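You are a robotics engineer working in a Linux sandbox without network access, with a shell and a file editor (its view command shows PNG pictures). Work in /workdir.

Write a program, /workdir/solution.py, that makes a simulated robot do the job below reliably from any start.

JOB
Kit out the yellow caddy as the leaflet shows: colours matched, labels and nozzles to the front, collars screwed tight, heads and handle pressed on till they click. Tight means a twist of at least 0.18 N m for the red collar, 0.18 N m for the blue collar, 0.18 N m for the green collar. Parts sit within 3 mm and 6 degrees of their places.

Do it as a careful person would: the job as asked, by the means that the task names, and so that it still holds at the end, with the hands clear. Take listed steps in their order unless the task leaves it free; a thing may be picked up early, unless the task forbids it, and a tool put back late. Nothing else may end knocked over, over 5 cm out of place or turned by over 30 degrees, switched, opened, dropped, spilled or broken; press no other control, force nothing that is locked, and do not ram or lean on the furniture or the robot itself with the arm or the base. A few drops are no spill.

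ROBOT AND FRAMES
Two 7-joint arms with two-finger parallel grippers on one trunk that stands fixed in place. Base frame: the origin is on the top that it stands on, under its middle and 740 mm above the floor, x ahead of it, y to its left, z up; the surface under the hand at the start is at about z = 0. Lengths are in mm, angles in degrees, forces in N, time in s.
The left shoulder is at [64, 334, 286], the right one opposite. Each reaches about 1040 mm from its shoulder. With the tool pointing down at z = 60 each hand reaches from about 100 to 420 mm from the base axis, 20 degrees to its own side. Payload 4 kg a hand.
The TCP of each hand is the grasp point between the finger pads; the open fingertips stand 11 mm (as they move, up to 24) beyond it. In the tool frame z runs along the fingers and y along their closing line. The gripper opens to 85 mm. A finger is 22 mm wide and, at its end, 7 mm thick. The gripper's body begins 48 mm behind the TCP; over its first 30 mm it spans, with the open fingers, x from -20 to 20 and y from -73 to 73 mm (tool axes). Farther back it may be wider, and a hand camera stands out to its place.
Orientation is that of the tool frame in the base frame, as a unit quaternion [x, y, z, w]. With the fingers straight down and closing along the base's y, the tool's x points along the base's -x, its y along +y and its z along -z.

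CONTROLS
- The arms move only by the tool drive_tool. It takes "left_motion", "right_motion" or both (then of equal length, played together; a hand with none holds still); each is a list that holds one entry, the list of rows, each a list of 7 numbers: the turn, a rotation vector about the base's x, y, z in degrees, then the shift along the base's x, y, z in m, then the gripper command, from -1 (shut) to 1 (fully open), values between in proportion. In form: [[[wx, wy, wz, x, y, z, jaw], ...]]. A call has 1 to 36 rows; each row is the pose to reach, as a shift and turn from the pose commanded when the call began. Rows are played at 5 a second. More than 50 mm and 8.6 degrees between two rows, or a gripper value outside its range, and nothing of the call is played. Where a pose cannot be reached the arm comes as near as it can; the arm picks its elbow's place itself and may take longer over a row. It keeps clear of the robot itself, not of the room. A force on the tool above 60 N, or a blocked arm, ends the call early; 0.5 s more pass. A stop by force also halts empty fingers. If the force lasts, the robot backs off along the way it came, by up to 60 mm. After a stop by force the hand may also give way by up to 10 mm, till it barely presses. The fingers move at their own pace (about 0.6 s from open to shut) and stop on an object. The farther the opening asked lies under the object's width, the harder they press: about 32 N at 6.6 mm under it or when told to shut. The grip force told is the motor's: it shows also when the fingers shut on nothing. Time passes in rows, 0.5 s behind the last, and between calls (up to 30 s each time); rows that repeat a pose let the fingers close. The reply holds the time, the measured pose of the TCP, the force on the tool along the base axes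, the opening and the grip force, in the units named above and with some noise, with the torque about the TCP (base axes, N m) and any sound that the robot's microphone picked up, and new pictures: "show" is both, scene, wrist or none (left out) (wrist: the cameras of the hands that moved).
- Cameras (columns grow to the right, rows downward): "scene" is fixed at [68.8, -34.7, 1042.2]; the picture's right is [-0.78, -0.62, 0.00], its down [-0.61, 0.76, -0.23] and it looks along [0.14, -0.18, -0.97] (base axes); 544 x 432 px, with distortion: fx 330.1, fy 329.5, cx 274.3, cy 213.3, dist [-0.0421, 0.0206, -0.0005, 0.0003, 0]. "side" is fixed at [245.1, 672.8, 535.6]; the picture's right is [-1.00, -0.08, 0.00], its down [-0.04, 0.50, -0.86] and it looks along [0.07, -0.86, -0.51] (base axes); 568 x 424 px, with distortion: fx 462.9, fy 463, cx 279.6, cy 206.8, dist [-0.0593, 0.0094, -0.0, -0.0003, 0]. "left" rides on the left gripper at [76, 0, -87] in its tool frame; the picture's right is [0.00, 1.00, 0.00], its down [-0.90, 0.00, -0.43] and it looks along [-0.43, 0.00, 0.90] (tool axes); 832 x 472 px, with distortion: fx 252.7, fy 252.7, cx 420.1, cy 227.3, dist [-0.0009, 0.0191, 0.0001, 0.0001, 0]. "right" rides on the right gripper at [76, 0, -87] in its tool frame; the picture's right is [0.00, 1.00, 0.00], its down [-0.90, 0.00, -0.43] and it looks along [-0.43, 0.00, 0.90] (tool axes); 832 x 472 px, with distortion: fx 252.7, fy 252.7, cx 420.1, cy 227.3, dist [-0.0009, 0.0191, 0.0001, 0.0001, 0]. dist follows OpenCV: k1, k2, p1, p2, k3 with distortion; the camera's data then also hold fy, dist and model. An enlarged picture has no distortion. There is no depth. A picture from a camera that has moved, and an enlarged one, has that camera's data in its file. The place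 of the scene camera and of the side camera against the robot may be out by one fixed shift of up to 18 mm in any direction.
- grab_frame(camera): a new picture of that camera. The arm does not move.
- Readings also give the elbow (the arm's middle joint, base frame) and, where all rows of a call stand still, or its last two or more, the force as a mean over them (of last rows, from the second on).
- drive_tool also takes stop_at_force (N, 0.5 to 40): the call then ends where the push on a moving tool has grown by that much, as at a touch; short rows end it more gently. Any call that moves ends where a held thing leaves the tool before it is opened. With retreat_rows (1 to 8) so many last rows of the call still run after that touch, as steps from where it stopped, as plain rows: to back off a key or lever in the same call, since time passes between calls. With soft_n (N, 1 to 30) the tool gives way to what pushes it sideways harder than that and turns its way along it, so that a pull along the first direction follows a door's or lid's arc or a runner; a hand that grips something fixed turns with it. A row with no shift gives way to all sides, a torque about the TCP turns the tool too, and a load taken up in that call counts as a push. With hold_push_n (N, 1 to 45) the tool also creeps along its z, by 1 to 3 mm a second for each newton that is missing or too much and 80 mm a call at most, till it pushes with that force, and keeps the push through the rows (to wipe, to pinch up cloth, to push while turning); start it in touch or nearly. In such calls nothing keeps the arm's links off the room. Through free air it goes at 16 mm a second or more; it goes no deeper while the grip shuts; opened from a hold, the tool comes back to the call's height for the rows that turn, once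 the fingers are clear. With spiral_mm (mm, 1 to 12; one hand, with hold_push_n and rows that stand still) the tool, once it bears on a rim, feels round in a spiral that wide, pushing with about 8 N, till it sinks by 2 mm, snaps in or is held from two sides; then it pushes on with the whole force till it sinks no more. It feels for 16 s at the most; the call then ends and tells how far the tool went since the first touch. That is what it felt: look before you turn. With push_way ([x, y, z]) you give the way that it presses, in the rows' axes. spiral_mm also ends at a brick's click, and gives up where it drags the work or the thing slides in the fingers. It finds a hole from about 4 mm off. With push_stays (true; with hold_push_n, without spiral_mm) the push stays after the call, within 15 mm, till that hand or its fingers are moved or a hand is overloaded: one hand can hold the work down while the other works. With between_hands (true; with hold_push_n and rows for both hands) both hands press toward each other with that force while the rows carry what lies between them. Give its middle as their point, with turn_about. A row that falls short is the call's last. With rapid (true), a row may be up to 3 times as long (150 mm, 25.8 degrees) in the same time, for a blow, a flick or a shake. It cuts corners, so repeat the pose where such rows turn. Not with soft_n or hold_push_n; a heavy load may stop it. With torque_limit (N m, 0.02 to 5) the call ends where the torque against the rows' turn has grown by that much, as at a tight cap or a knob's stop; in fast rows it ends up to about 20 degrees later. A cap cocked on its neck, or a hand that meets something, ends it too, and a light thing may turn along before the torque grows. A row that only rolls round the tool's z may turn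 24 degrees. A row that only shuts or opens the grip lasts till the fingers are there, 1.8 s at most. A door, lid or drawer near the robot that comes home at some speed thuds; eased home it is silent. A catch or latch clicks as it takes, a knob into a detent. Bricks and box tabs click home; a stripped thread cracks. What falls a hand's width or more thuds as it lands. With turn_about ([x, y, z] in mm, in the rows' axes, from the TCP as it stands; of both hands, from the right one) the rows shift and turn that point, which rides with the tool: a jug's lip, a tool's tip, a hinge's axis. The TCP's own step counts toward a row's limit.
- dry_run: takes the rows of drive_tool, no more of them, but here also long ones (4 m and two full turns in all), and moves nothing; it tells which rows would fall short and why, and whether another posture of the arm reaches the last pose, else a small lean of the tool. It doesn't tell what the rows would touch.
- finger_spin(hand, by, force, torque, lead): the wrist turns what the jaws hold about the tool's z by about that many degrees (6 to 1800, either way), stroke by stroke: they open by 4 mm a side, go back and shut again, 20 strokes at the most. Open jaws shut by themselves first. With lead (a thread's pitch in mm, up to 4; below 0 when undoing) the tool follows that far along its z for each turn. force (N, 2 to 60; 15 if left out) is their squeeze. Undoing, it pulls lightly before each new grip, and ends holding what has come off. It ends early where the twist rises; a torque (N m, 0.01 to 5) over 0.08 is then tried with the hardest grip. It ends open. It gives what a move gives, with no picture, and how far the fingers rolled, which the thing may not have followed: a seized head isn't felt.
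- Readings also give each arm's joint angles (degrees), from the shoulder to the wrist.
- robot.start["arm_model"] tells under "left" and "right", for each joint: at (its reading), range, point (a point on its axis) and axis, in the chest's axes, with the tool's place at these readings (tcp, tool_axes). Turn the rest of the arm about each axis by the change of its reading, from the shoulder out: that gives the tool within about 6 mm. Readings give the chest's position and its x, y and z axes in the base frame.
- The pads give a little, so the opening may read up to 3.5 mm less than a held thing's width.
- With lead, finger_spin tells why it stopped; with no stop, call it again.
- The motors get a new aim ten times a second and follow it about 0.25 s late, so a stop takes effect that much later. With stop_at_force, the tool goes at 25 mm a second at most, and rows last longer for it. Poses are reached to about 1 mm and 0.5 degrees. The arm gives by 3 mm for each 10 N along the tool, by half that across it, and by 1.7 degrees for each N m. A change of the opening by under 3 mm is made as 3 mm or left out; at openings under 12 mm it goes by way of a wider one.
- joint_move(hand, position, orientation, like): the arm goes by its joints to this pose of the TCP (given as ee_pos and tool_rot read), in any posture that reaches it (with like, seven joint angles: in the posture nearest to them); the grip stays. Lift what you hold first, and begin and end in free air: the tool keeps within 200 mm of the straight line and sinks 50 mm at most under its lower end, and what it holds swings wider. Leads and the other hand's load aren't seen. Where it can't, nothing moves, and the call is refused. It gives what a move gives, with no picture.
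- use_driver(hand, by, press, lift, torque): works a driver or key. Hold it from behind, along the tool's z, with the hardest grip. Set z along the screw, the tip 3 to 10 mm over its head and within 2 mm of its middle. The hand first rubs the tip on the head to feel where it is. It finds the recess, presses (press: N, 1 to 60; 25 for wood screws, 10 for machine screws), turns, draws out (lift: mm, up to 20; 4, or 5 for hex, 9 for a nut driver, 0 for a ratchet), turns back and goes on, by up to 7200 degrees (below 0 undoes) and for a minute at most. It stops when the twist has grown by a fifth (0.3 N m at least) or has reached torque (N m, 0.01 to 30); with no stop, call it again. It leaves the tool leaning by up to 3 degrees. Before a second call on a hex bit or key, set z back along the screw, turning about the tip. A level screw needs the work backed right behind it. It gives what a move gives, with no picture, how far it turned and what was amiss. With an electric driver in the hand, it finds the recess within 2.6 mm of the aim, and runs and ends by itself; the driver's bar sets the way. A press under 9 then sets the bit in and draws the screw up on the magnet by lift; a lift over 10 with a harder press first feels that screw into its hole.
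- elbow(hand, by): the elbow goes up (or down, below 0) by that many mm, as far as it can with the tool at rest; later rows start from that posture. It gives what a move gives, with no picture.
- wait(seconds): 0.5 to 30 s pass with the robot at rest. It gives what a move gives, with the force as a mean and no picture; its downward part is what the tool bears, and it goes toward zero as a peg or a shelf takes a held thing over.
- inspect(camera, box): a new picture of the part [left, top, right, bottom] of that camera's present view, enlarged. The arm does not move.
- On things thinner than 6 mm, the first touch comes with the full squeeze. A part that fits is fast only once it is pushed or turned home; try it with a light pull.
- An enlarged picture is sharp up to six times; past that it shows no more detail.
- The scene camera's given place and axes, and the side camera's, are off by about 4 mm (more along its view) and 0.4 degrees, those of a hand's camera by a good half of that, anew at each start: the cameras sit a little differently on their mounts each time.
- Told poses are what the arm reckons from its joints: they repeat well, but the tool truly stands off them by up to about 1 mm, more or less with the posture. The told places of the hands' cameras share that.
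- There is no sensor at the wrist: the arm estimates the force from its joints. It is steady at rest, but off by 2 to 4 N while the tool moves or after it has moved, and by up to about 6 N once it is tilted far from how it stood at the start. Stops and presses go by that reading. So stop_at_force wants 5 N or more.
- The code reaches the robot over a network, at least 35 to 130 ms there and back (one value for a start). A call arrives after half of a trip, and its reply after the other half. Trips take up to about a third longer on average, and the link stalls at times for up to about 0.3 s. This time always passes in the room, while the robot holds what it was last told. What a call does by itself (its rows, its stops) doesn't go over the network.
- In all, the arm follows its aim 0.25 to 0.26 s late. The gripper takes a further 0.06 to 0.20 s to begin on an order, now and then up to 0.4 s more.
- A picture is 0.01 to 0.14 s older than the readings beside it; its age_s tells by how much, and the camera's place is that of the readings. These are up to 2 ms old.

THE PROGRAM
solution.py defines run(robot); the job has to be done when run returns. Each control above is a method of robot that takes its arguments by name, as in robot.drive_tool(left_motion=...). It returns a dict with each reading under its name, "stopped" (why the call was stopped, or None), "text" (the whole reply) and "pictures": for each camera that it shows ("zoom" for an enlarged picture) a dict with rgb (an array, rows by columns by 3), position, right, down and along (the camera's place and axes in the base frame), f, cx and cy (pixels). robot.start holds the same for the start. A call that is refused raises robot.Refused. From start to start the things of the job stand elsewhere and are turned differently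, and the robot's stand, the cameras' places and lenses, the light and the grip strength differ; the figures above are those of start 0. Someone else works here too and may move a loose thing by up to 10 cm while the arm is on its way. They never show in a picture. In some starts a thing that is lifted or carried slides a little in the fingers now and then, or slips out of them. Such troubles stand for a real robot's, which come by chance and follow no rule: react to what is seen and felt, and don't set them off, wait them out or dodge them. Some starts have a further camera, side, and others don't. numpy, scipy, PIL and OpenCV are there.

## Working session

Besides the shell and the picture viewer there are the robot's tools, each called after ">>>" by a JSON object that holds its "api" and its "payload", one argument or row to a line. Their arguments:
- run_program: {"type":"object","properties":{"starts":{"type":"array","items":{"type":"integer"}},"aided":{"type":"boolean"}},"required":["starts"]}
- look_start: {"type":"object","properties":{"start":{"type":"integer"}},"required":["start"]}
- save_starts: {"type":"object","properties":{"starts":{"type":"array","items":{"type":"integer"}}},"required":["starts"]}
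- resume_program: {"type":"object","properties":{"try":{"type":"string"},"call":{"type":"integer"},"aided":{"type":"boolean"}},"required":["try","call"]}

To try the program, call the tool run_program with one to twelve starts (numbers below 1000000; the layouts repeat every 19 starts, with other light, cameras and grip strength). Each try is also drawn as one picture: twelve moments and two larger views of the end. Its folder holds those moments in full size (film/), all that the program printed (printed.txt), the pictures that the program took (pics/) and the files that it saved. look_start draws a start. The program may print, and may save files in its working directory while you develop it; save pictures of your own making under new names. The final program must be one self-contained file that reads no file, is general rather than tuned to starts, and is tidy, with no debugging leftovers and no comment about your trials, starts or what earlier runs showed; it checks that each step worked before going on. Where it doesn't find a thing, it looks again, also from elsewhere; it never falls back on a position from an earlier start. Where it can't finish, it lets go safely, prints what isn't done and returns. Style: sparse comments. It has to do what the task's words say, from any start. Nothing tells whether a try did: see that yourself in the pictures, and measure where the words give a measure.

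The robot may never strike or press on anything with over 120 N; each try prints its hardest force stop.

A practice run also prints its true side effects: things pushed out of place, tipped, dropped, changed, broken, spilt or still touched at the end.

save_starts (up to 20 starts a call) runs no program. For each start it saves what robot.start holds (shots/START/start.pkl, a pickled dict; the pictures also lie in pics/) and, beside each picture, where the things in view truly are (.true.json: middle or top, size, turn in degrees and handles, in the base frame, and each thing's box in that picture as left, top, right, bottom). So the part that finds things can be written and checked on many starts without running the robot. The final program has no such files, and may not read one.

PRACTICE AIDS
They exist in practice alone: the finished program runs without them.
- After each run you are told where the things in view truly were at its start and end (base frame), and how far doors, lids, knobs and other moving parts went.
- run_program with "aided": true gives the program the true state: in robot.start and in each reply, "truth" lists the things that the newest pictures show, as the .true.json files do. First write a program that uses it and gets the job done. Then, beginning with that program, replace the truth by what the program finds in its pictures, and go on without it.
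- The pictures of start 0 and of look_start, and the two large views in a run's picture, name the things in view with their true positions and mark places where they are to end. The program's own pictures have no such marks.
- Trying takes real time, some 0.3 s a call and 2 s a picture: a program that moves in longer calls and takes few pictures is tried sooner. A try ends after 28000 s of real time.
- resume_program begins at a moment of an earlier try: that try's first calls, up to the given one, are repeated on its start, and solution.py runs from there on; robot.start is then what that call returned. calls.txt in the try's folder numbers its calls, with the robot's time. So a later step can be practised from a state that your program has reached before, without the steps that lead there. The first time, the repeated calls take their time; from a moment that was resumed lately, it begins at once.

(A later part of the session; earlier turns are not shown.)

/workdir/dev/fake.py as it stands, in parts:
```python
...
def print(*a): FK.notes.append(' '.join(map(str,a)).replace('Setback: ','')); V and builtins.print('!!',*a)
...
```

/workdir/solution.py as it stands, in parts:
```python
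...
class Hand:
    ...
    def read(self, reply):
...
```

View /workdir/runs/040_start128/film.png

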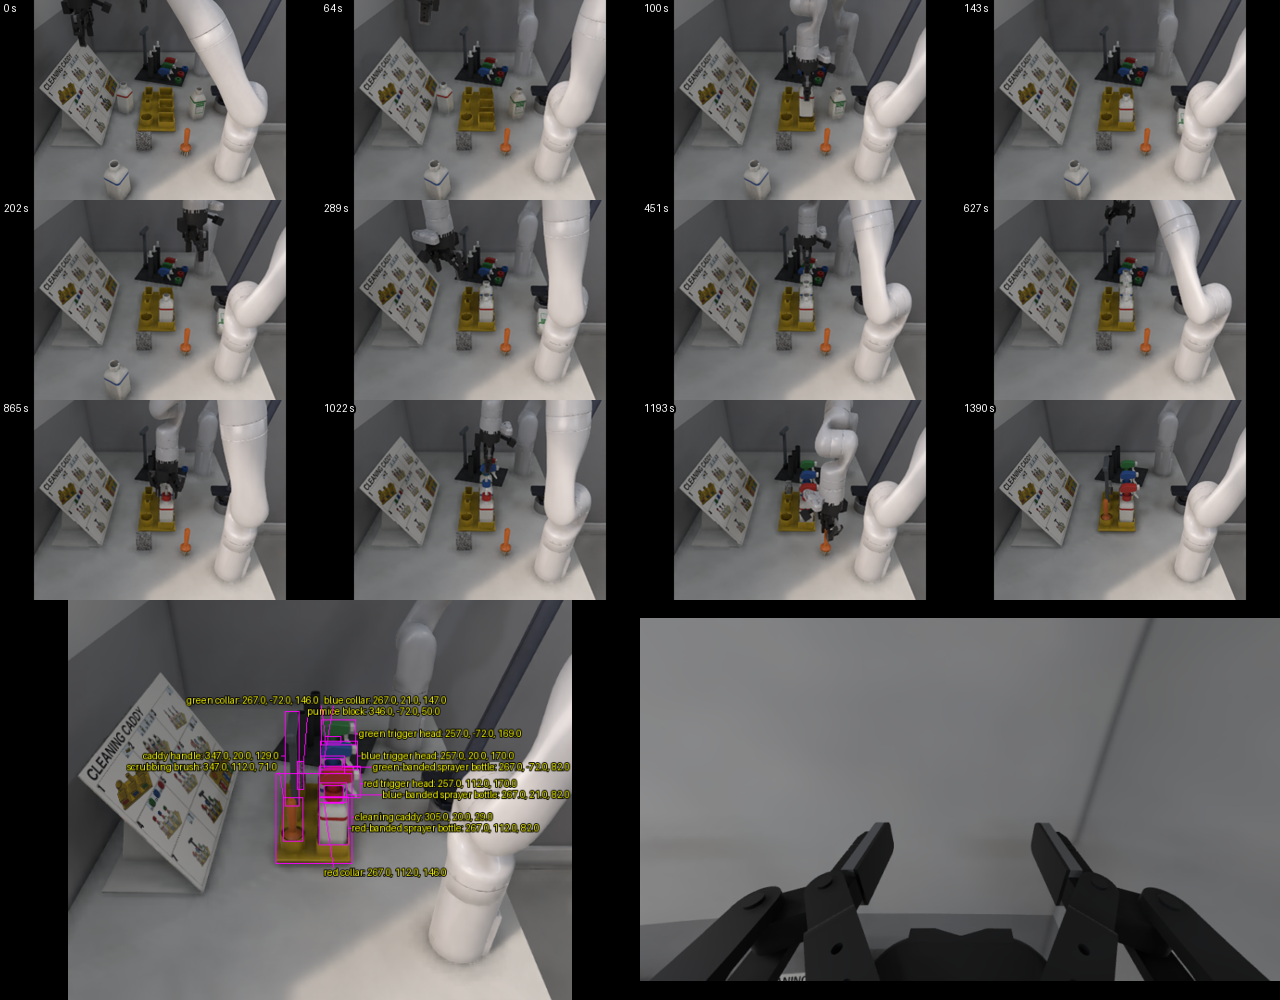

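>>> {"api": "run_program", "payload": {
  "starts": [129,130,131,132,133,135]
}}

```text
start 129: the program ran to its end; ended at 1284 s after 770 calls; force stops 0; side effects: none; picture: runs/041_start129/film.png
truly, at the start (base frame, mm): cleaning caddy middle [292.0, -52.0, 29.0], turned -91.0 degrees; red-banded sprayer bottle middle [422.0, -13.0, 70.0], turned -110.0 degrees; dip tube middle [388.0, -304.0, 88.0], turned -93.0 degrees; blue-banded sprayer bottle middle [425.0, 309.0, 70.0], turned 12.0 degrees; dip tube middle [385.0, -368.0, 88.0], turned -93.0 degrees; green-banded sprayer bottle middle [421.0, 176.0, 70.0], turned -155.0 degrees; dip tube middle [381.0, -432.0, 88.0], turned -93.0 degrees; scrubbing brush middle [205.0, 254.0, 59.0], turned 97.0 degrees; pumice block middle [133.0, -97.0, 38.0], turned -120.0 degrees; red collar middle [219.0, -360.0, 19.0], turned 20.0 degrees; red trigger head middle [305.0, -428.0, 46.0], turned -93.0 degrees; blue collar middle [233.0, -423.0, 19.0], turned -93.0 degrees; blue trigger head middle [310.0, -271.0, 21.0], turned 87.0 degrees; green collar middle [241.0, -295.0, 19.0], turned -93.0 degrees; green trigger head middle [309.0, -364.0, 46.0], turned -93.0 degrees; caddy handle middle [446.0, -402.0, 125.0], turned -93.0 degrees
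truly, at the end (base frame, mm): cleaning caddy middle [292.0, -52.0, 29.0], turned -91.0 degrees; red-banded sprayer bottle middle [257.0, 41.0, 82.0], turned -91.0 degrees; dip tube middle [257.0, 41.0, 103.0], turned -28.0 degrees; blue-banded sprayer bottle middle [254.0, -51.0, 82.0], turned -92.0 degrees; dip tube middle [254.0, -51.0, 103.0], turned -32.0 degrees; green-banded sprayer bottle middle [252.0, -143.0, 82.0], turned -92.0 degrees; dip tube middle [252.0, -142.0, 103.0], turned -27.0 degrees; scrubbing brush middle [337.0, 38.0, 71.0], turned 28.0 degrees; pumice block middle [331.0, -145.0, 50.0], turned 89.0 degrees; red collar middle [257.0, 41.0, 146.0], turned 1.0 degrees; red trigger head middle [247.0, 42.0, 169.0], turned -91.0 degrees; blue collar middle [254.0, -51.0, 146.0], turned -121.0 degrees; blue trigger head middle [245.0, -51.0, 169.0], turned -91.0 degrees; green collar middle [252.0, -143.0, 146.0], turned -89.0 degrees; green trigger head middle [242.0, -142.0, 170.0], turned -92.0 degrees; caddy handle middle [334.0, -53.0, 129.0], turned -91.0 degrees
The caddy is kitted out.

start 130: the program ran to its end; ended at 1406 s after 827 calls; force stops 0; side effects: none; picture: runs/041_start130/film.png
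truly, at the start (base frame, mm): cleaning caddy middle [265.0, -53.0, 29.0], turned -86.0 degrees; red-banded sprayer bottle middle [108.0, 149.0, 70.0], turned 169.0 degrees; dip tube middle [360.0, -348.0, 88.0], turned -101.0 degrees; blue-banded sprayer bottle middle [331.0, 186.0, 70.0], turned 117.0 degrees; dip tube middle [348.0, -410.0, 88.0], turned -101.0 degrees; green-banded sprayer bottle middle [458.0, -182.0, 70.0], turned -61.0 degrees; dip tube middle [335.0, -473.0, 88.0], turned -101.0 degrees; scrubbing brush middle [167.0, 281.0, 59.0], turned 105.0 degrees; pumice block middle [428.0, -9.0, 38.0], turned -97.0 degrees; red collar middle [203.0, -381.0, 19.0], turned -101.0 degrees; red trigger head middle [246.0, -465.0, 20.0], turned -149.0 degrees; blue collar middle [190.0, -444.0, 19.0], turned -101.0 degrees; blue trigger head middle [286.0, -333.0, 46.0], turned -101.0 degrees; green collar middle [215.0, -318.0, 19.0], turned -101.0 degrees; green trigger head middle [274.0, -395.0, 46.0], turned -101.0 degrees; caddy handle middle [403.0, -452.0, 125.0], turned -101.0 degrees
truly, at the end (base frame, mm): cleaning caddy middle [265.0, -53.0, 29.0], turned -86.0 degrees; red-banded sprayer bottle middle [221.0, 37.0, 82.0], turned -85.0 degrees; dip tube middle [234.0, -147.0, 103.0], turned -49.0 degrees; blue-banded sprayer bottle middle [228.0, -56.0, 82.0], turned -86.0 degrees; dip tube middle [221.0, 37.0, 103.0], turned -9.0 degrees; green-banded sprayer bottle middle [234.0, -147.0, 82.0], turned -87.0 degrees; dip tube middle [228.0, -55.0, 103.0], turned -26.0 degrees; scrubbing brush middle [300.0, 42.0, 71.0], turned 76.0 degrees; pumice block middle [315.0, -141.0, 50.0], turned -86.0 degrees; red collar middle [221.0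, 37.0, 146.0], turned -153.0 degrees; red trigger head middle [211.0, 37.0, 169.0], turned -86.0 degrees; blue collar middle [228.0, -56.0, 146.0], turned 58.0 degrees; blue trigger head middle [218.0, -56.0, 169.0], turned -86.0 degrees; green collar middle [234.0, -147.0, 146.0], turned -99.0 degrees; green trigger head middle [224.0, -148.0, 169.0], turned -86.0 degrees; caddy handle middle [307.0, -50.0, 129.0], turned -86.0 degrees
The caddy is kitted out.

start 131: the program ran to its end; ended at 1087 s after 700 calls; force stops 0; side effects: none; picture: runs/041_start131/film.png
truly, at the start (base frame, mm): cleaning caddy middle [288.0, 58.0, 29.0], turned -92.0 degrees; red-banded sprayer bottle middle [370.0, 307.0, 70.0], turned -85.0 degrees; dip tube middle [354.0, -201.0, 88.0], turned -113.0 degrees; blue-banded sprayer bottle middle [439.0, 191.0, 70.0], turned 10.0 degrees; dip tube middle [328.0, -260.0, 88.0], turned -113.0 degrees; green-banded sprayer bottle middle [252.0, 445.0, 70.0], turned 103.0 degrees; dip tube middle [303.0, -318.0, 88.0], turned -113.0 degrees; scrubbing brush middle [426.0, -5.0, 59.0], turned -21.0 degrees; pumice block middle [138.0, 115.0, 38.0], turned -102.0 degrees; red collar middle [193.0, -201.0, 19.0], turned -113.0 degrees; red trigger head middle [233.0, -288.0, 46.0], turned -113.0 degrees; blue collar middle [167.0, -259.0, 19.0], turned -113.0 degrees; blue trigger head middle [285.0, -171.0, 46.0], turned -113.0 degrees; green collar middle [218.0, -142.0, 19.0], turned -113.0 degrees; green trigger head middle [259.0, -229.0, 46.0], turned -114.0 degrees; caddy handle middle [374.0, -312.0, 125.0], turned -113.0 degrees
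truly, at the end (base frame, mm): cleaning caddy middle [288.0, 58.0, 29.0], turned -92.0 degrees; red-banded sprayer bottle middle [252.0, 151.0, 82.0], turned -91.0 degrees; dip tube middle [253.0, 152.0, 103.0], turned -86.0 degrees; blue-banded sprayer bottle middle [250.0, 59.0, 82.0], turned -92.0 degrees; dip tube middle [250.0, 59.0, 103.0], turned -57.0 degrees; green-banded sprayer bottle middle [246.0, -33.0, 82.0], turned -93.0 degrees; dip tube middle [246.0, -33.0, 103.0], turned -96.0 degrees; scrubbing brush middle [332.0, 149.0, 71.0], turned 0.0 degrees; pumice block middle [327.0, -35.0, 50.0], turned 89.0 degrees; red collar middle [252.0, 151.0, 146.0], turned -88.0 degrees; red trigger head middle [242.0, 152.0, 170.0], turned -92.0 degrees; blue collar middle [250.0, 59.0, 146.0], turned -49.0 degrees; blue trigger head middle [240.0, 59.0, 169.0], turned -91.0 degrees; green collar middle [246.0, -33.0, 146.0], turned -144.0 degrees; green trigger head middle [236.0, -33.0, 169.0], turned -91.0 degrees; caddy handle middle [330.0, 57.0, 129.0], turned -92.0 degrees
The caddy is kitted out.

start 132: the program ran to its end; ended at 1155 s after 700 calls; force stops 0; side effects: none; picture: runs/041_start132/film.png
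truly, at the start (base frame, mm): cleaning caddy middle [283.0, -27.0, 29.0], turned -87.0 degrees; red-banded sprayer bottle middle [170.0, 216.0, 70.0], turned -93.0 degrees; dip tube middle [336.0, -228.0, 88.0], turned -87.0 degrees; blue-banded sprayer bottle middle [412.0, 122.0, 70.0], turned -77.0 degrees; dip tube middle [339.0, -292.0, 88.0], turned -87.0 degrees; green-banded sprayer bottle middle [443.0, -57.0, 70.0], turned -85.0 degrees; dip tube middle [342.0, -356.0, 88.0], turned -87.0 degrees; scrubbing brush middle [188.0, 357.0, 59.0], turned 59.0 degrees; pumice block middle [310.0, 255.0, 38.0], turned -146.0 degrees; red collar middle [191.0, -299.0, 19.0], turned -87.0 degrees; red trigger head middle [266.0, -359.0, 46.0], turned -87.0 degrees; blue collar middle [176.0, -366.0, 19.0], turned 5.0 degrees; blue trigger head middle [260.0, -231.0, 46.0], turned -87.0 degrees; green collar middle [188.0, -235.0, 19.0], turned -87.0 degrees; green trigger head middle [263.0, -295.0, 46.0], turned -87.0 degrees; caddy handle middle [403.0, -319.0, 125.0], turned -87.0 degrees
truly, at the end (base frame, mm): cleaning caddy middle [283.0, -27.0, 29.0], turned -88.0 degrees; red-banded sprayer bottle middle [241.0, 63.0, 82.0], turned -87.0 degrees; dip tube middle [242.0, 63.0, 103.0], turned -83.0 degrees; blue-banded sprayer bottle middle [244.0, -30.0, 82.0], turned -88.0 degrees; dip tube middle [249.0, -120.0, 103.0], turned -51.0 degrees; green-banded sprayer bottle middle [248.0, -121.0, 82.0], turned -89.0 degrees; dip tube middle [244.0, -30.0, 103.0], turned -22.0 degrees; scrubbing brush middle [319.0, 66.0, 71.0], turned 87.0 degrees; pumice block middle [328.0, -117.0, 50.0], turned -87.0 degrees; red collar middle [241.0, 63.0, 146.0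], turned -69.0 degrees; red trigger head middle [232.0, 63.0, 170.0], turned -88.0 degrees; blue collar middle [244.0, -30.0, 146.0], turned -25.0 degrees; blue trigger head middle [234.0, -30.0, 170.0], turned -87.0 degrees; green collar middle [248.0, -121.0, 146.0], turned -80.0 degrees; green trigger head middle [238.0, -121.0, 170.0], turned -87.0 degrees; caddy handle middle [325.0, -26.0, 129.0], turned -88.0 degrees
The caddy is kitted out.

start 133: the program ran to its end; ended at 2037 s after 1208 calls; force stops 0; side effects: none; picture: runs/041_start133/film.png
truly, at the start (base frame, mm): cleaning caddy middle [288.0, -56.0, 29.0], turned -88.0 degrees; red-banded sprayer bottle middle [264.0, 165.0, 70.0], turned 107.0 degrees; dip tube middle [287.0, -316.0, 88.0], turned -59.0 degrees; blue-banded sprayer bottle middle [442.0, -36.0, 70.0], turned 81.0 degrees; dip tube middle [319.0, -371.0, 88.0], turned -59.0 degrees; green-banded sprayer bottle middle [128.0, 49.0, 70.0], turned 128.0 degrees; dip tube middle [352.0, -426.0, 88.0], turned -59.0 degrees; scrubbing brush middle [118.0, 258.0, 59.0], turned 175.0 degrees; pumice block middle [342.0, 180.0, 38.0], turned 169.0 degrees; red collar middle [192.0, -446.0, 19.0], turned -59.0 degrees; red trigger head middle [287.0, -464.0, 46.0], turned -59.0 degrees; blue collar middle [225.0, -501.0, 19.0], turned -59.0 degrees; blue trigger head middle [222.0, -354.0, 46.0], turned -59.0 degrees; green collar middle [159.0, -391.0, 19.0], turned -59.0 degrees; green trigger head middle [233.0, -398.0, 20.0], turned -104.0 degrees; caddy handle middle [389.0, -364.0, 125.0], turned -59.0 degrees
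truly, at the end (base frame, mm): cleaning caddy middle [288.0, -56.0, 29.0], turned -88.0 degrees; red-banded sprayer bottle middle [247.0, 35.0, 82.0], turned -87.0 degrees; dip tube middle [247.0, 34.0, 103.0], turned 2.0 degrees; blue-banded sprayer bottle middle [250.0, -58.0, 82.0], turned -89.0 degrees; dip tube middle [255.0, -150.0, 103.0], turned -2.0 degrees; green-banded sprayer bottle middle [254.0, -150.0, 82.0], turned -87.0 degrees; dip tube middle [250.0, -58.0, 103.0], turned 5.0 degrees; scrubbing brush middle [327.0, 37.0, 71.0], turned -129.0 degrees; pumice block middle [335.0, -146.0, 50.0], turned -87.0 degrees; red collar middle [247.0, 35.0, 146.0], turned -69.0 degrees; red trigger head middle [237.0, 34.0, 170.0], turned -88.0 degrees; blue collar middle [250.0, -58.0, 146.0], turned -36.0 degrees; blue trigger head middle [240.0, -59.0, 169.0], turned -88.0 degrees; green collar middle [254.0, -150.0, 146.0], turned 8.0 degrees; green trigger head middle [244.0, -150.0, 169.0], turned -88.0 degrees; caddy handle middle [330.0, -55.0, 129.0], turned 92.0 degrees
The caddy is kitted out.

start 135: the program ran to its end; ended at 1163 s after 749 calls; force stops 0; side effects: none; picture: runs/041_start135/film.png
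truly, at the start (base frame, mm): cleaning caddy middle [321.0, -85.0, 29.0], turned -86.0 degrees; red-banded sprayer bottle middle [351.0, 121.0, 70.0], turned 143.0 degrees; dip tube middle [377.0, -324.0, 88.0], turned -108.0 degrees; blue-banded sprayer bottle middle [164.0, -16.0, 70.0], turned -44.0 degrees; dip tube middle [358.0, -384.0, 88.0], turned -108.0 degrees; green-banded sprayer bottle middle [254.0, 169.0, 70.0], turned 32.0 degrees; dip tube middle [338.0, -445.0, 88.0], turned -108.0 degrees; scrubbing brush middle [362.0, 227.0, 59.0], turned -166.0 degrees; pumice block middle [420.0, 303.0, 38.0], turned 159.0 degrees; red collar middle [196.0, -341.0, 19.0], turned -153.0 degrees; red trigger head middle [266.0, -422.0, 46.0], turned -108.0 degrees; blue collar middle [171.0, -411.0, 18.0], turned 105.0 degrees; blue trigger head middle [305.0, -300.0, 46.0], turned -108.0 degrees; green collar middle [223.0, -272.0, 19.0], turned 131.0 degrees; green trigger head middle [286.0, -361.0, 46.0], turned -108.0 degrees; caddy handle middle [408.0, -432.0, 125.0], turned -108.0 degrees
truly, at the end (base frame, mm): cleaning caddy middle [321.0, -85.0, 29.0], turned -86.0 degrees; red-banded sprayer bottle middle [277.0, 3.0, 82.0], turned -86.0 degrees; dip tube middle [285.0, -87.0, 103.0], turned -66.0 degrees; blue-banded sprayer bottle middle [284.0, -88.0, 82.0], turned -86.0 degrees; dip tube middle [290.0, -179.0, 103.0], turned -60.0 degrees; green-banded sprayer bottle middle [291.0, -179.0, 82.0], turned -86.0 degrees; dip tube middle [278.0, 4.0, 103.0], turned -20.0 degrees; scrubbing brush middle [356.0, 10.0, 71.0], turned -175.0 degrees; pumice block middle [370.0, -173.0, 50.0], turned -86.0 degrees; red collar middle [277.0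, 3.0, 146.0], turned -144.0 degrees; red trigger head middle [267.0, 4.0, 169.0], turned -86.0 degrees; blue collar middle [284.0, -88.0, 146.0], turned -140.0 degrees; blue trigger head middle [274.0, -88.0, 170.0], turned -85.0 degrees; green collar middle [291.0, -179.0, 146.0], turned 139.0 degrees; green trigger head middle [281.0, -180.0, 169.0], turned -86.0 degrees; caddy handle middle [363.0, -82.0, 129.0], turned -86.0 degrees
The caddy is kitted out.
```

```bash
cd /workdir; grep -n "#" solution.py | grep -v "# -----" | cut -c1-150; grep -n -i "open(\|pickle\|truth\|trial\|debug\|print(" solution.py | cut -c1-140; head -22 solution.py
```

```text
374:# Heights above its seat at which a part meets what takes it, has surely gone in, and rests before it is made fast.
563:        # Like pictures taken with the hand elsewhere: only edges that show in all of them count.
755:    # Shade and reflections spoil the colours of these parts, so they count for little once the part is known.
959:        # An elbow that may stick out to the side is checked more often.
980:        # Raised across the point over the shoulder, the elbow would wind the arm up.
1071:            # From straight above, the handle's bar hides its foot.
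1148:        # The caddy's pockets are hollow.
1186:        # An upper arm that stands upright or leans back may stray to any side.
1353:                # A tight spot at either end has to be put up with.
1620:# Offsets to try in three rounds. Most lie along the jaws' faces, where a part's place in them is least sure.
1679:                    # The jaws square the part up, so only errors along their faces remain.
1711:            # Its foot is so far off that a small error at the bar must not be taken for a tilt.
1783:            # It went tight above its seat: back it off so that the thread takes anew.
1863:                # A part can lie home without being caught. Its catch then takes only after it was drawn back.
1933:            # What is lost, or has fallen onto the caddy, may be in the others' way.
1223:        (cost, tools), trial = self.grasp_costs(hand, thing, thing.pose), copy.copy(self)
1224:        for trial.graze, bearable in ((0, 200), (2, NEVER), (4, NEVER)):
1226:                other, skewed = trial.grasp_costs(hand, thing, thing.pose, skew)
1227:                other += 150 + 10 * abs(skew) + 200 * trial.graze
1248:        trial = copy.copy(self)
1249:        trial.hands = [copy.copy(each) for each in self.hands]
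1251:        hand = trial.hands[self.hands.index(hand)]
1255:        return trial.route(hand, shift(z=MOUTH[thing.kind] + 33) @ goal @ trial.landing(hand, goal)[1] @ local)[0]
1418:            print(f"Setback: {trouble}")
1827:            print(f"Setback: the {thing.name} popped")
1979:    print("Not done: " + ", ".join(left) if left else "The caddy is kitted out.")
"""Kits out the cleaning caddy: bottles, dip tubes, collars, heads, brush, pumice block, handle.

The hand cameras find each part by its colour and fit a model of it to the edges in their pictures. A planner
picks the hand, the grasp and the way by cost. Each part is measured in the fingers and again in its seat.

Lengths are in mm and angles in degrees. A pose is a 4 x 4 matrix in the base frame.
"""
import copy
import functools
import itertools

import cv2
import numpy as np
from scipy import ndimage
from scipy.spatial import ConvexHull
from scipy.spatial.transform import Rotation

EX, EY, EZ = np.eye(3)
COLOURS = ("red", "blue", "green")
NEVER = 1e4
```

>>> {"api": "run_program", "payload": {
  "starts": [134,136,137,138,139,140]
}}

```text
start 134: the program ran to its end; ended at 1183 s after 712 calls; force stops 0; side effects: none; picture: runs/042_start134/film.png
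truly, at the start (base frame, mm): cleaning caddy middle [324.0, 146.0, 29.0], turned -84.0 degrees; red-banded sprayer bottle middle [169.0, 123.0, 70.0], turned 115.0 degrees; dip tube middle [386.0, -108.0, 88.0], turned -99.0 degrees; blue-banded sprayer bottle middle [469.0, 68.0, 70.0], turned -30.0 degrees; dip tube middle [377.0, -171.0, 88.0], turned -99.0 degrees; green-banded sprayer bottle middle [467.0, 257.0, 70.0], turned -135.0 degrees; dip tube middle [367.0, -234.0, 88.0], turned -99.0 degrees; scrubbing brush middle [406.0, 413.0, 59.0], turned -27.0 degrees; pumice block middle [150.0, 361.0, 38.0], turned -65.0 degrees; red collar middle [214.0, -137.0, 19.0], turned -27.0 degrees; red trigger head middle [292.0, -223.0, 46.0], turned -99.0 degrees; blue collar middle [221.0, -212.0, 19.0], turned -99.0 degrees; blue trigger head middle [312.0, -96.0, 46.0], turned -99.0 degrees; green collar middle [229.0, -67.0, 19.0], turned -24.0 degrees; green trigger head middle [302.0, -160.0, 46.0], turned -99.0 degrees; caddy handle middle [435.0, -210.0, 125.0], turned -99.0 degrees
truly, at the end (base frame, mm): cleaning caddy middle [324.0, 146.0, 29.0], turned -84.0 degrees; red-banded sprayer bottle middle [278.0, 235.0, 82.0], turned -83.0 degrees; dip tube middle [294.0, 51.0, 103.0], turned -111.0 degrees; blue-banded sprayer bottle middle [287.0, 143.0, 82.0], turned -84.0 degrees; dip tube middle [287.0, 142.0, 103.0], turned -54.0 degrees; green-banded sprayer bottle middle [294.0, 51.0, 82.0], turned -85.0 degrees; dip tube middle [278.0, 235.0, 103.0], turned -54.0 degrees; scrubbing brush middle [357.0, 242.0, 71.0], turned 9.0 degrees; pumice block middle [376.0, 60.0, 50.0], turned 96.0 degrees; red collar middle [278.0, 235.0, 146.0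], turned -2.0 degrees; red trigger head middle [268.0, 234.0, 169.0], turned -85.0 degrees; blue collar middle [287.0, 143.0, 146.0], turned -115.0 degrees; blue trigger head middle [277.0, 142.0, 169.0], turned -85.0 degrees; green collar middle [294.0, 51.0, 146.0], turned -85.0 degrees; green trigger head middle [284.0, 50.0, 169.0], turned -84.0 degrees; caddy handle middle [366.0, 150.0, 129.0], turned 95.0 degrees
The caddy is kitted out.

start 136: the program ran to its end; ended at 1257 s after 757 calls; force stops 0; side effects: none; picture: runs/042_start136/film.png
truly, at the start (base frame, mm): cleaning caddy middle [317.0, -81.0, 29.0], turned -88.0 degrees; red-banded sprayer bottle middle [393.0, 154.0, 70.0], turned 65.0 degrees; dip tube middle [332.0, -299.0, 88.0], turned -94.0 degrees; blue-banded sprayer bottle middle [156.0, 260.0, 70.0], turned 56.0 degrees; dip tube middle [327.0, -362.0, 88.0], turned -94.0 degrees; green-banded sprayer bottle middle [457.0, 18.0, 70.0], turned -56.0 degrees; dip tube middle [322.0, -426.0, 88.0], turned -94.0 degrees; scrubbing brush middle [442.0, 242.0, 59.0], turned 144.0 degrees; pumice block middle [292.0, 160.0, 38.0], turned 125.0 degrees; red collar middle [159.0, -352.0, 19.0], turned -128.0 degrees; red trigger head middle [247.0, -421.0, 46.0], turned -94.0 degrees; blue collar middle [175.0, -415.0, 19.0], turned -94.0 degrees; blue trigger head middle [256.0, -293.0, 46.0], turned -94.0 degrees; green collar middle [184.0, -288.0, 19.0], turned -94.0 degrees; green trigger head middle [252.0, -357.0, 46.0], turned -94.0 degrees; caddy handle middle [388.0, -397.0, 125.0], turned -94.0 degrees
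truly, at the end (base frame, mm): cleaning caddy middle [318.0, -81.0, 29.0], turned -88.0 degrees; red-banded sprayer bottle middle [277.0, 10.0, 82.0], turned -88.0 degrees; dip tube middle [278.0, 10.0, 103.0], turned -47.0 degrees; blue-banded sprayer bottle middle [281.0, -82.0, 82.0], turned -88.0 degrees; dip tube middle [279.0, -82.0, 103.0], turned -44.0 degrees; green-banded sprayer bottle middle [282.0, -175.0, 82.0], turned -89.0 degrees; dip tube middle [282.0, -175.0, 103.0], turned -46.0 degrees; scrubbing brush middle [357.0, 11.0, 71.0], turned 117.0 degrees; pumice block middle [363.0, -171.0, 50.0], turned 91.0 degrees; red collar middle [277.0, 10.0, 146.0], turned -141.0 degrees; red trigger head middle [267.0, 10.0, 170.0], turned -88.0 degrees; blue collar middle [281.0, -82.0, 146.0], turned -100.0 degrees; blue trigger head middle [270.0, -82.0, 169.0], turned -89.0 degrees; green collar middle [282.0, -175.0, 146.0], turned -66.0 degrees; green trigger head middle [272.0, -176.0, 169.0], turned -88.0 degrees; caddy handle middle [360.0, -80.0, 129.0], turned -89.0 degrees
The caddy is kitted out.

start 137: the program ran to its end; ended at 1149 s after 699 calls; force stops 0; side effects: none; picture: runs/042_start137/film.png
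truly, at the start (base frame, mm): cleaning caddy middle [305.0, 132.0, 29.0], turned -91.0 degrees; red-banded sprayer bottle middle [476.0, 421.0, 70.0], turned -69.0 degrees; dip tube middle [331.0, -109.0, 88.0], turned -77.0 degrees; blue-banded sprayer bottle middle [464.0, 306.0, 70.0], turned -25.0 degrees; dip tube middle [346.0, -171.0, 88.0], turned -77.0 degrees; green-banded sprayer bottle middle [278.0, 505.0, 70.0], turned 27.0 degrees; dip tube middle [361.0, -234.0, 88.0], turned -77.0 degrees; scrubbing brush middle [307.0, 355.0, 59.0], turned -49.0 degrees; pumice block middle [165.0, 238.0, 38.0], turned 83.0 degrees; red collar middle [189.0, -199.0, 19.0], turned 90.0 degrees; red trigger head middle [287.0, -251.0, 46.0], turned -77.0 degrees; blue collar middle [217.0, -267.0, 19.0], turned -77.0 degrees; blue trigger head middle [258.0, -126.0, 46.0], turned -77.0 degrees; green collar middle [187.0, -143.0, 19.0], turned -77.0 degrees; green trigger head middle [272.0, -188.0, 46.0], turned -77.0 degrees; caddy handle middle [414.0, -186.0, 125.0], turned -77.0 degrees
truly, at the end (base frame, mm): cleaning caddy middle [304.0, 132.0, 29.0], turned -91.0 degrees; red-banded sprayer bottle middle [267.0, 224.0, 82.0], turned -91.0 degrees; dip tube middle [268.0, 224.0, 103.0], turned -49.0 degrees; blue-banded sprayer bottle middle [265.0, 132.0, 82.0], turned -91.0 degrees; dip tube middle [263.0, 40.0, 103.0], turned -57.0 degrees; green-banded sprayer bottle middle [264.0, 40.0, 82.0], turned -91.0 degrees; dip tube middle [266.0, 133.0, 103.0], turned -36.0 degrees; scrubbing brush middle [348.0, 223.0, 71.0], turned -102.0 degrees; pumice block middle [344.0, 38.0, 50.0], turned 89.0 degrees; red collar middle [267.0, 224.0, 146.0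], turned 121.0 degrees; red trigger head middle [258.0, 224.0, 170.0], turned -91.0 degrees; blue collar middle [265.0, 132.0, 146.0], turned -102.0 degrees; blue trigger head middle [256.0, 133.0, 169.0], turned -91.0 degrees; green collar middle [264.0, 40.0, 146.0], turned -75.0 degrees; green trigger head middle [253.0, 40.0, 169.0], turned -91.0 degrees; caddy handle middle [346.0, 131.0, 129.0], turned -91.0 degrees
The caddy is kitted out.

start 138: the program ran to its end; ended at 1113 s after 678 calls; force stops 0; side effects: none; picture: runs/042_start138/film.png
truly, at the start (base frame, mm): cleaning caddy middle [236.0, 173.0, 29.0], turned 90.0 degrees; red-banded sprayer bottle middle [412.0, 503.0, 70.0], turned 39.0 degrees; dip tube middle [377.0, -63.0, 88.0], turned -84.0 degrees; blue-banded sprayer bottle middle [33.0, 175.0, 70.0], turned -33.0 degrees; dip tube middle [384.0, -127.0, 88.0], turned -84.0 degrees; green-banded sprayer bottle middle [389.0, 297.0, 70.0], turned 158.0 degrees; dip tube middle [391.0, -190.0, 88.0], turned -84.0 degrees; scrubbing brush middle [290.0, 455.0, 59.0], turned 170.0 degrees; pumice block middle [223.0, 417.0, 38.0], turned -105.0 degrees; red collar middle [237.0, -143.0, 19.0], turned -84.0 degrees; red trigger head middle [316.0, -199.0, 46.0], turned -84.0 degrees; blue collar middle [244.0, -207.0, 19.0], turned -84.0 degrees; blue trigger head middle [302.0, -71.0, 46.0], turned -84.0 degrees; green collar middle [226.0, -61.0, 19.0], turned 176.0 degrees; green trigger head middle [309.0, -135.0, 46.0], turned -84.0 degrees; caddy handle middle [450.0, -149.0, 125.0], turned -84.0 degrees
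truly, at the end (base frame, mm): cleaning caddy middle [236.0, 173.0, 29.0], turned 89.0 degrees; red-banded sprayer bottle middle [272.0, 81.0, 82.0], turned 90.0 degrees; dip tube middle [274.0, 265.0, 103.0], turned -20.0 degrees; blue-banded sprayer bottle middle [274.0, 173.0, 82.0], turned 90.0 degrees; dip tube middle [274.0, 173.0, 103.0], turned -55.0 degrees; green-banded sprayer bottle middle [274.0, 265.0, 82.0], turned 89.0 degrees; dip tube middle [273.0, 81.0, 103.0], turned -46.0 degrees; scrubbing brush middle [194.0, 83.0, 71.0], turned 109.0 degrees; pumice block middle [195.0, 264.0, 50.0], turned -90.0 degrees; red collar middle [272.0, 81.0, 146.0], turned -165.0 degrees; red trigger head middle [282.0, 81.0, 169.0], turned 90.0 degrees; blue collar middle [274.0, 173.0, 146.0], turned -21.0 degrees; blue trigger head middle [284.0, 172.0, 169.0], turned 89.0 degrees; green collar middle [274.0, 265.0, 146.0], turned 159.0 degrees; green trigger head middle [284.0, 265.0, 169.0], turned 90.0 degrees; caddy handle middle [194.0, 173.0, 129.0], turned -91.0 degrees
The caddy is kitted out.

start 139: the program ran to its end; ended at 1089 s after 631 calls; force stops 0; side effects: none; picture: runs/042_start139/film.png
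truly, at the start (base frame, mm): cleaning caddy middle [239.0, -14.0, 29.0], turned 5.0 degrees; red-banded sprayer bottle middle [311.0, 277.0, 70.0], turned -64.0 degrees; dip tube middle [317.0, -186.0, 88.0], turned -85.0 degrees; blue-banded sprayer bottle middle [367.0, 151.0, 70.0], turned 24.0 degrees; dip tube middle [323.0, -249.0, 88.0], turned -85.0 degrees; green-banded sprayer bottle middle [449.0, 365.0, 70.0], turned 126.0 degrees; dip tube middle [329.0, -313.0, 88.0], turned -85.0 degrees; scrubbing brush middle [87.0, 164.0, 59.0], turned -174.0 degrees; pumice block middle [245.0, 150.0, 38.0], turned -117.0 degrees; red collar middle [176.0, -263.0, 19.0], turned -85.0 degrees; red trigger head middle [254.0, -320.0, 46.0], turned -85.0 degrees; blue collar middle [182.0, -327.0, 19.0], turned -85.0 degrees; blue trigger head middle [242.0, -193.0, 46.0], turned -85.0 degrees; green collar middle [170.0, -199.0, 19.0], turned -85.0 degrees; green trigger head middle [248.0, -256.0, 46.0], turned -85.0 degrees; caddy handle middle [388.0, -273.0, 125.0], turned -85.0 degrees
truly, at the end (base frame, mm): cleaning caddy middle [240.0, -14.0, 29.0], turned 5.0 degrees; red-banded sprayer bottle middle [152.0, -61.0, 82.0], turned 5.0 degrees; dip tube middle [243.0, -52.0, 103.0], turned -81.0 degrees; blue-banded sprayer bottle middle [244.0, -52.0, 82.0], turned 5.0 degrees; dip tube middle [153.0, -61.0, 103.0], turned -111.0 degrees; green-banded sprayer bottle middle [335.0, -43.0, 82.0], turned 4.0 degrees; dip tube middle [336.0, -43.0, 103.0], turned -32.0 degrees; scrubbing brush middle [145.0, 20.0, 71.0], turned 160.0 degrees; pumice block middle [327.0, 37.0, 50.0], turned 6.0 degrees; red collar middle [152.0, -61.0, 146.0], turned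 -82.0 degrees; red trigger head middle [154.0, -71.0, 169.0], turned 6.0 degrees; blue collar middle [244.0, -52.0, 146.0], turned -41.0 degrees; blue trigger head middle [244.0, -62.0, 169.0], turned 6.0 degrees; green collar middle [335.0, -43.0, 146.0], turned -113.0 degrees; green trigger head middle [337.0, -53.0, 170.0], turned 5.0 degrees; caddy handle middle [236.0, 28.0, 129.0], turned 6.0 degrees
The caddy is kitted out.

start 140: the program ran to its end; ended at 1127 s after 701 calls; force stops 0; side effects: none; picture: runs/042_start140/film.png
truly, at the start (base frame, mm): cleaning caddy middle [227.0, 53.0, 29.0], turned -86.0 degrees; red-banded sprayer bottle middle [363.0, 159.0, 70.0], turned -84.0 degrees; dip tube middle [331.0, -172.0, 88.0], turned -83.0 degrees; blue-banded sprayer bottle middle [224.0, 284.0, 70.0], turned -19.0 degrees; dip tube middle [339.0, -235.0, 88.0], turned -83.0 degrees; green-banded sprayer bottle middle [45.0, 178.0, 70.0], turned 111.0 degrees; dip tube middle [347.0, -299.0, 88.0], turned -83.0 degrees; scrubbing brush middle [404.0, 441.0, 59.0], turned -125.0 degrees; pumice block middle [171.0, 417.0, 38.0], turned 151.0 degrees; red collar middle [192.0, -254.0, 19.0], turned -83.0 degrees; red trigger head middle [272.0, -308.0, 46.0], turned -83.0 degrees; blue collar middle [200.0, -317.0, 19.0], turned -83.0 degrees; blue trigger head middle [256.0, -181.0, 46.0], turned -83.0 degrees; green collar middle [184.0, -190.0, 19.0], turned -83.0 degrees; green trigger head middle [264.0, -245.0, 46.0], turned -83.0 degrees; caddy handle middle [405.0, -257.0, 125.0], turned -83.0 degrees
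truly, at the end (base frame, mm): cleaning caddy middle [227.0, 53.0, 29.0], turned -86.0 degrees; red-banded sprayer bottle middle [183.0, 143.0, 82.0], turned -86.0 degrees; dip tube middle [189.0, 51.0, 103.0], turned -37.0 degrees; blue-banded sprayer bottle middle [189.0, 51.0, 82.0], turned -85.0 degrees; dip tube middle [183.0, 143.0, 103.0], turned -28.0 degrees; green-banded sprayer bottle middle [196.0, -41.0, 82.0], turned -86.0 degrees; dip tube middle [195.0, -41.0, 103.0], turned -25.0 degrees; scrubbing brush middle [263.0, 147.0, 71.0], turned -92.0 degrees; pumice block middle [275.0, -36.0, 50.0], turned 94.0 degrees; red collar middle [183.0, 143.0, 146.0], turned -176.0 degrees; red trigger head middle [173.0, 143.0, 170.0], turned -87.0 degrees; blue collar middle [189.0, 51.0, 146.0], turned -28.0 degrees; blue trigger head middle [179.0, 50.0, 170.0], turned -87.0 degrees; green collar middle [196.0, -41.0, 146.0], turned -144.0 degrees; green trigger head middle [185.0, -42.0, 169.0], turned -86.0 degrees; caddy handle middle [269.0, 56.0, 129.0], turned -87.0 degrees
The caddy is kitted out.
```

```bash
cd /workdir; md5sum solution.py dev/final_v1.py runs/040_start123/solution.py runs/042_start140/solution.py; ls runs/042_start140
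```

```text
59ca70ac099ca7bf2b61c17a8509884f  solution.py
59ca70ac099ca7bf2b61c17a8509884f  dev/final_v1.py
59ca70ac099ca7bf2b61c17a8509884f  runs/040_start123/solution.py
59ca70ac099ca7bf2b61c17a8509884f  runs/042_start140/solution.py
calls.txt
film
film.png
pics
printed.txt
solution.py
```

>>> {"api": "run_program", "payload": {
  "starts": [141]
}}

```text
start 141: the program ran to its end; ended at 962 s after 567 calls; force stops 0; side effects: none; picture: runs/043_start141/film.png
truly, at the start (base frame, mm): cleaning caddy middle [335.0, 8.0, 29.0], turned 177.0 degrees; red-banded sprayer bottle middle [301.0, 282.0, 70.0], turned 42.0 degrees; dip tube middle [373.0, -218.0, 88.0], turned -96.0 degrees; blue-banded sprayer bottle middle [392.0, 320.0, 70.0], turned 168.0 degrees; dip tube middle [367.0, -281.0, 88.0], turned -96.0 degrees; green-banded sprayer bottle middle [200.0, 294.0, 70.0], turned 114.0 degrees; dip tube middle [361.0, -345.0, 88.0], turned -96.0 degrees; scrubbing brush middle [112.0, 102.0, 59.0], turned 155.0 degrees; pumice block middle [247.0, 178.0, 38.0], turned 18.0 degrees; red collar middle [219.0, -267.0, 19.0], turned -96.0 degrees; red trigger head middle [285.0, -338.0, 46.0], turned -95.0 degrees; blue collar middle [213.0, -331.0, 19.0], turned -96.0 degrees; blue trigger head middle [298.0, -210.0, 46.0], turned -95.0 degrees; green collar middle [226.0, -203.0, 19.0], turned -96.0 degrees; green trigger head middle [291.0, -274.0, 46.0], turned -96.0 degrees; caddy handle middle [427.0, -317.0, 125.0], turned -96.0 degrees
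truly, at the end (base frame, mm): cleaning caddy middle [335.0, 8.0, 29.0], turned 177.0 degrees; red-banded sprayer bottle middle [430.0, 42.0, 82.0], turned 177.0 degrees; dip tube middle [430.0, 43.0, 103.0], turned -80.0 degrees; blue-banded sprayer bottle middle [337.0, 47.0, 82.0], turned 176.0 degrees; dip tube middle [337.0, 47.0, 103.0], turned -59.0 degrees; green-banded sprayer bottle middle [246.0, 51.0, 82.0], turned 178.0 degrees; dip tube middle [245.0, 51.0, 103.0], turned -35.0 degrees; scrubbing brush middle [424.0, -39.0, 71.0], turned 111.0 degrees; pumice block middle [241.0, -30.0, 50.0], turned 178.0 degrees; red collar middle [430.0, 42.0, 146.0], turned -66.0 degrees; red trigger head middle [430.0, 52.0, 169.0], turned 177.0 degrees; blue collar middle [337.0, 47.0, 146.0], turned 11.0 degrees; blue trigger head middle [338.0, 57.0, 169.0], turned 177.0 degrees; green collar middle [246.0, 51.0, 146.0], turned -14.0 degrees; green trigger head middle [245.0, 61.0, 170.0], turned 177.0 degrees; caddy handle middle [333.0, -34.0, 129.0], turned -3.0 degrees
The caddy is kitted out.
```

```bash
cd /workdir; python3 - <<'E'
import numpy as np
# start, caddy x y yaw, bottles/collars r b g, heads r b g, brush, pumice, handle
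D='''123 305 120 -90 267 212 267 121 266 29 257 213 257 120 257 28 346 212 347 29 347 120
124 321 28 -92 286 122 283 29 279 -62 276 122 273 30 270 -62 367 119 361 -65 363 27
125 305 111 -83 255 197 266 106 277 15 245 196 256 106 268 14 335 206 356 26 346 116
126 292 158 -87 249 247 254 156 259 64 239 247 244 156 250 63 328 252 341 69 334 161
127 251 11 -90 212 102 212 11 212 -82 202 102 202 11 203 -82 291 103 292 -80 293 11
128 305 20 -90 267 112 267 21 267 -72 257 112 257 20 257 -72 347 112 346 -72 347 20
129 292 -52 -91 257 41 254 -51 252 -143 247 42 245 -51 242 -142 337 38 331 -145 334 -53
130 265 -53 -86 221 37 228 -56 234 -147 211 37 218 -56 224 -148 300 42 315 -141 307 -50
131 288 58 -92 252 151 250 59 246 -33 242 152 240 59 236 -33 332 149 327 -35 330 57
132 283 -27 -88 241 63 244 -30 248 -121 232 63 234 -30 238 -121 319 66 328 -117 325 -26
133 288 -56 -88 247 35 250 -58 254 -150 237 34 240 -59 244 -150 327 37 335 -146 330 -55
134 324 146 -84 278 235 287 143 294 51 268 234 277 142 284 50 357 242 376 60 366 150
135 321 -85 -86 277 3 284 -88 291 -179 267 4 274 -88 281 -180 356 10 370 -173 363 -82
136 318 -81 -88 277 10 281 -82 282 -175 267 10 270 -82 272 -176 357 11 363 -171 360 -80
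137 304 132 -91 267 224 265 132 264 40 258 224 256 133 253 40 348 223 344 38 346 131
138 236 173 89 272 81 274 173 274 265 282 81 284 172 284 265 194 83 195 264 194 173
139 240 -14 5 152 -61 244 -52 335 -43 154 -71 244 -62 337 -53 145 20 327 37 236 28
140 227 53 -86 183 143 189 51 196 -41 173 143 179 50 185 -42 263 147 275 -36 269 56
141 335 8 177 430 42 337 47 246 51 430 52 338 57 245 61 424 -39 241 -30 333 -34'''
S=np.array([(-92,-38),(0,-38),(92,-38),(-92,-48),(0,-48),(92,-48),(-92,42),(92,42),(0,42)])
out={}
for l in D.split('\n'):
    v=np.array(l.split(),float); a=np.radians(v[3]); R=np.array([[np.cos(a),-np.sin(a)],[np.sin(a),np.cos(a)]])
    out[int(v[0])]=round(float(np.linalg.norm((v[4:].reshape(-1,2)-v[1:3])@R-S,axis=1).max()),1)
print(out,max(out.values()))
E
```

```text
{123: 1.4, 124: 1.3, 125: 2.2, 126: 2.3, 127: 2.0, 128: 1.0, 129: 1.9, 130: 1.9, 131: 1.3, 132: 2.8, 133: 1.9, 134: 2.0, 135: 1.5, 136: 1.9, 137: 1.6, 138: 2.0, 139: 1.9, 140: 1.6, 141: 1.4} 2.8
```

```bash
cd /workdir && md5sum solution.py dev/final_v1.py && python3 -c "import ast;ast.parse(open('solution.py').read());print('parses')" && wc -l solution.py && grep -nE "open\(|truth|pickle|imwrite|np\.load|np\.save" solution.py; grep -nE "^(import|from) " solution.py
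```

```text
59ca70ac099ca7bf2b61c17a8509884f  solution.py
59ca70ac099ca7bf2b61c17a8509884f  dev/final_v1.py
parses
1979 solution.py
8:import copy
9:import functools
10:import itertools
12:import cv2
13:import numpy as np
14:from scipy import ndimage
15:from scipy.spatial import ConvexHull
16:from scipy.spatial.transform import Rotation
```

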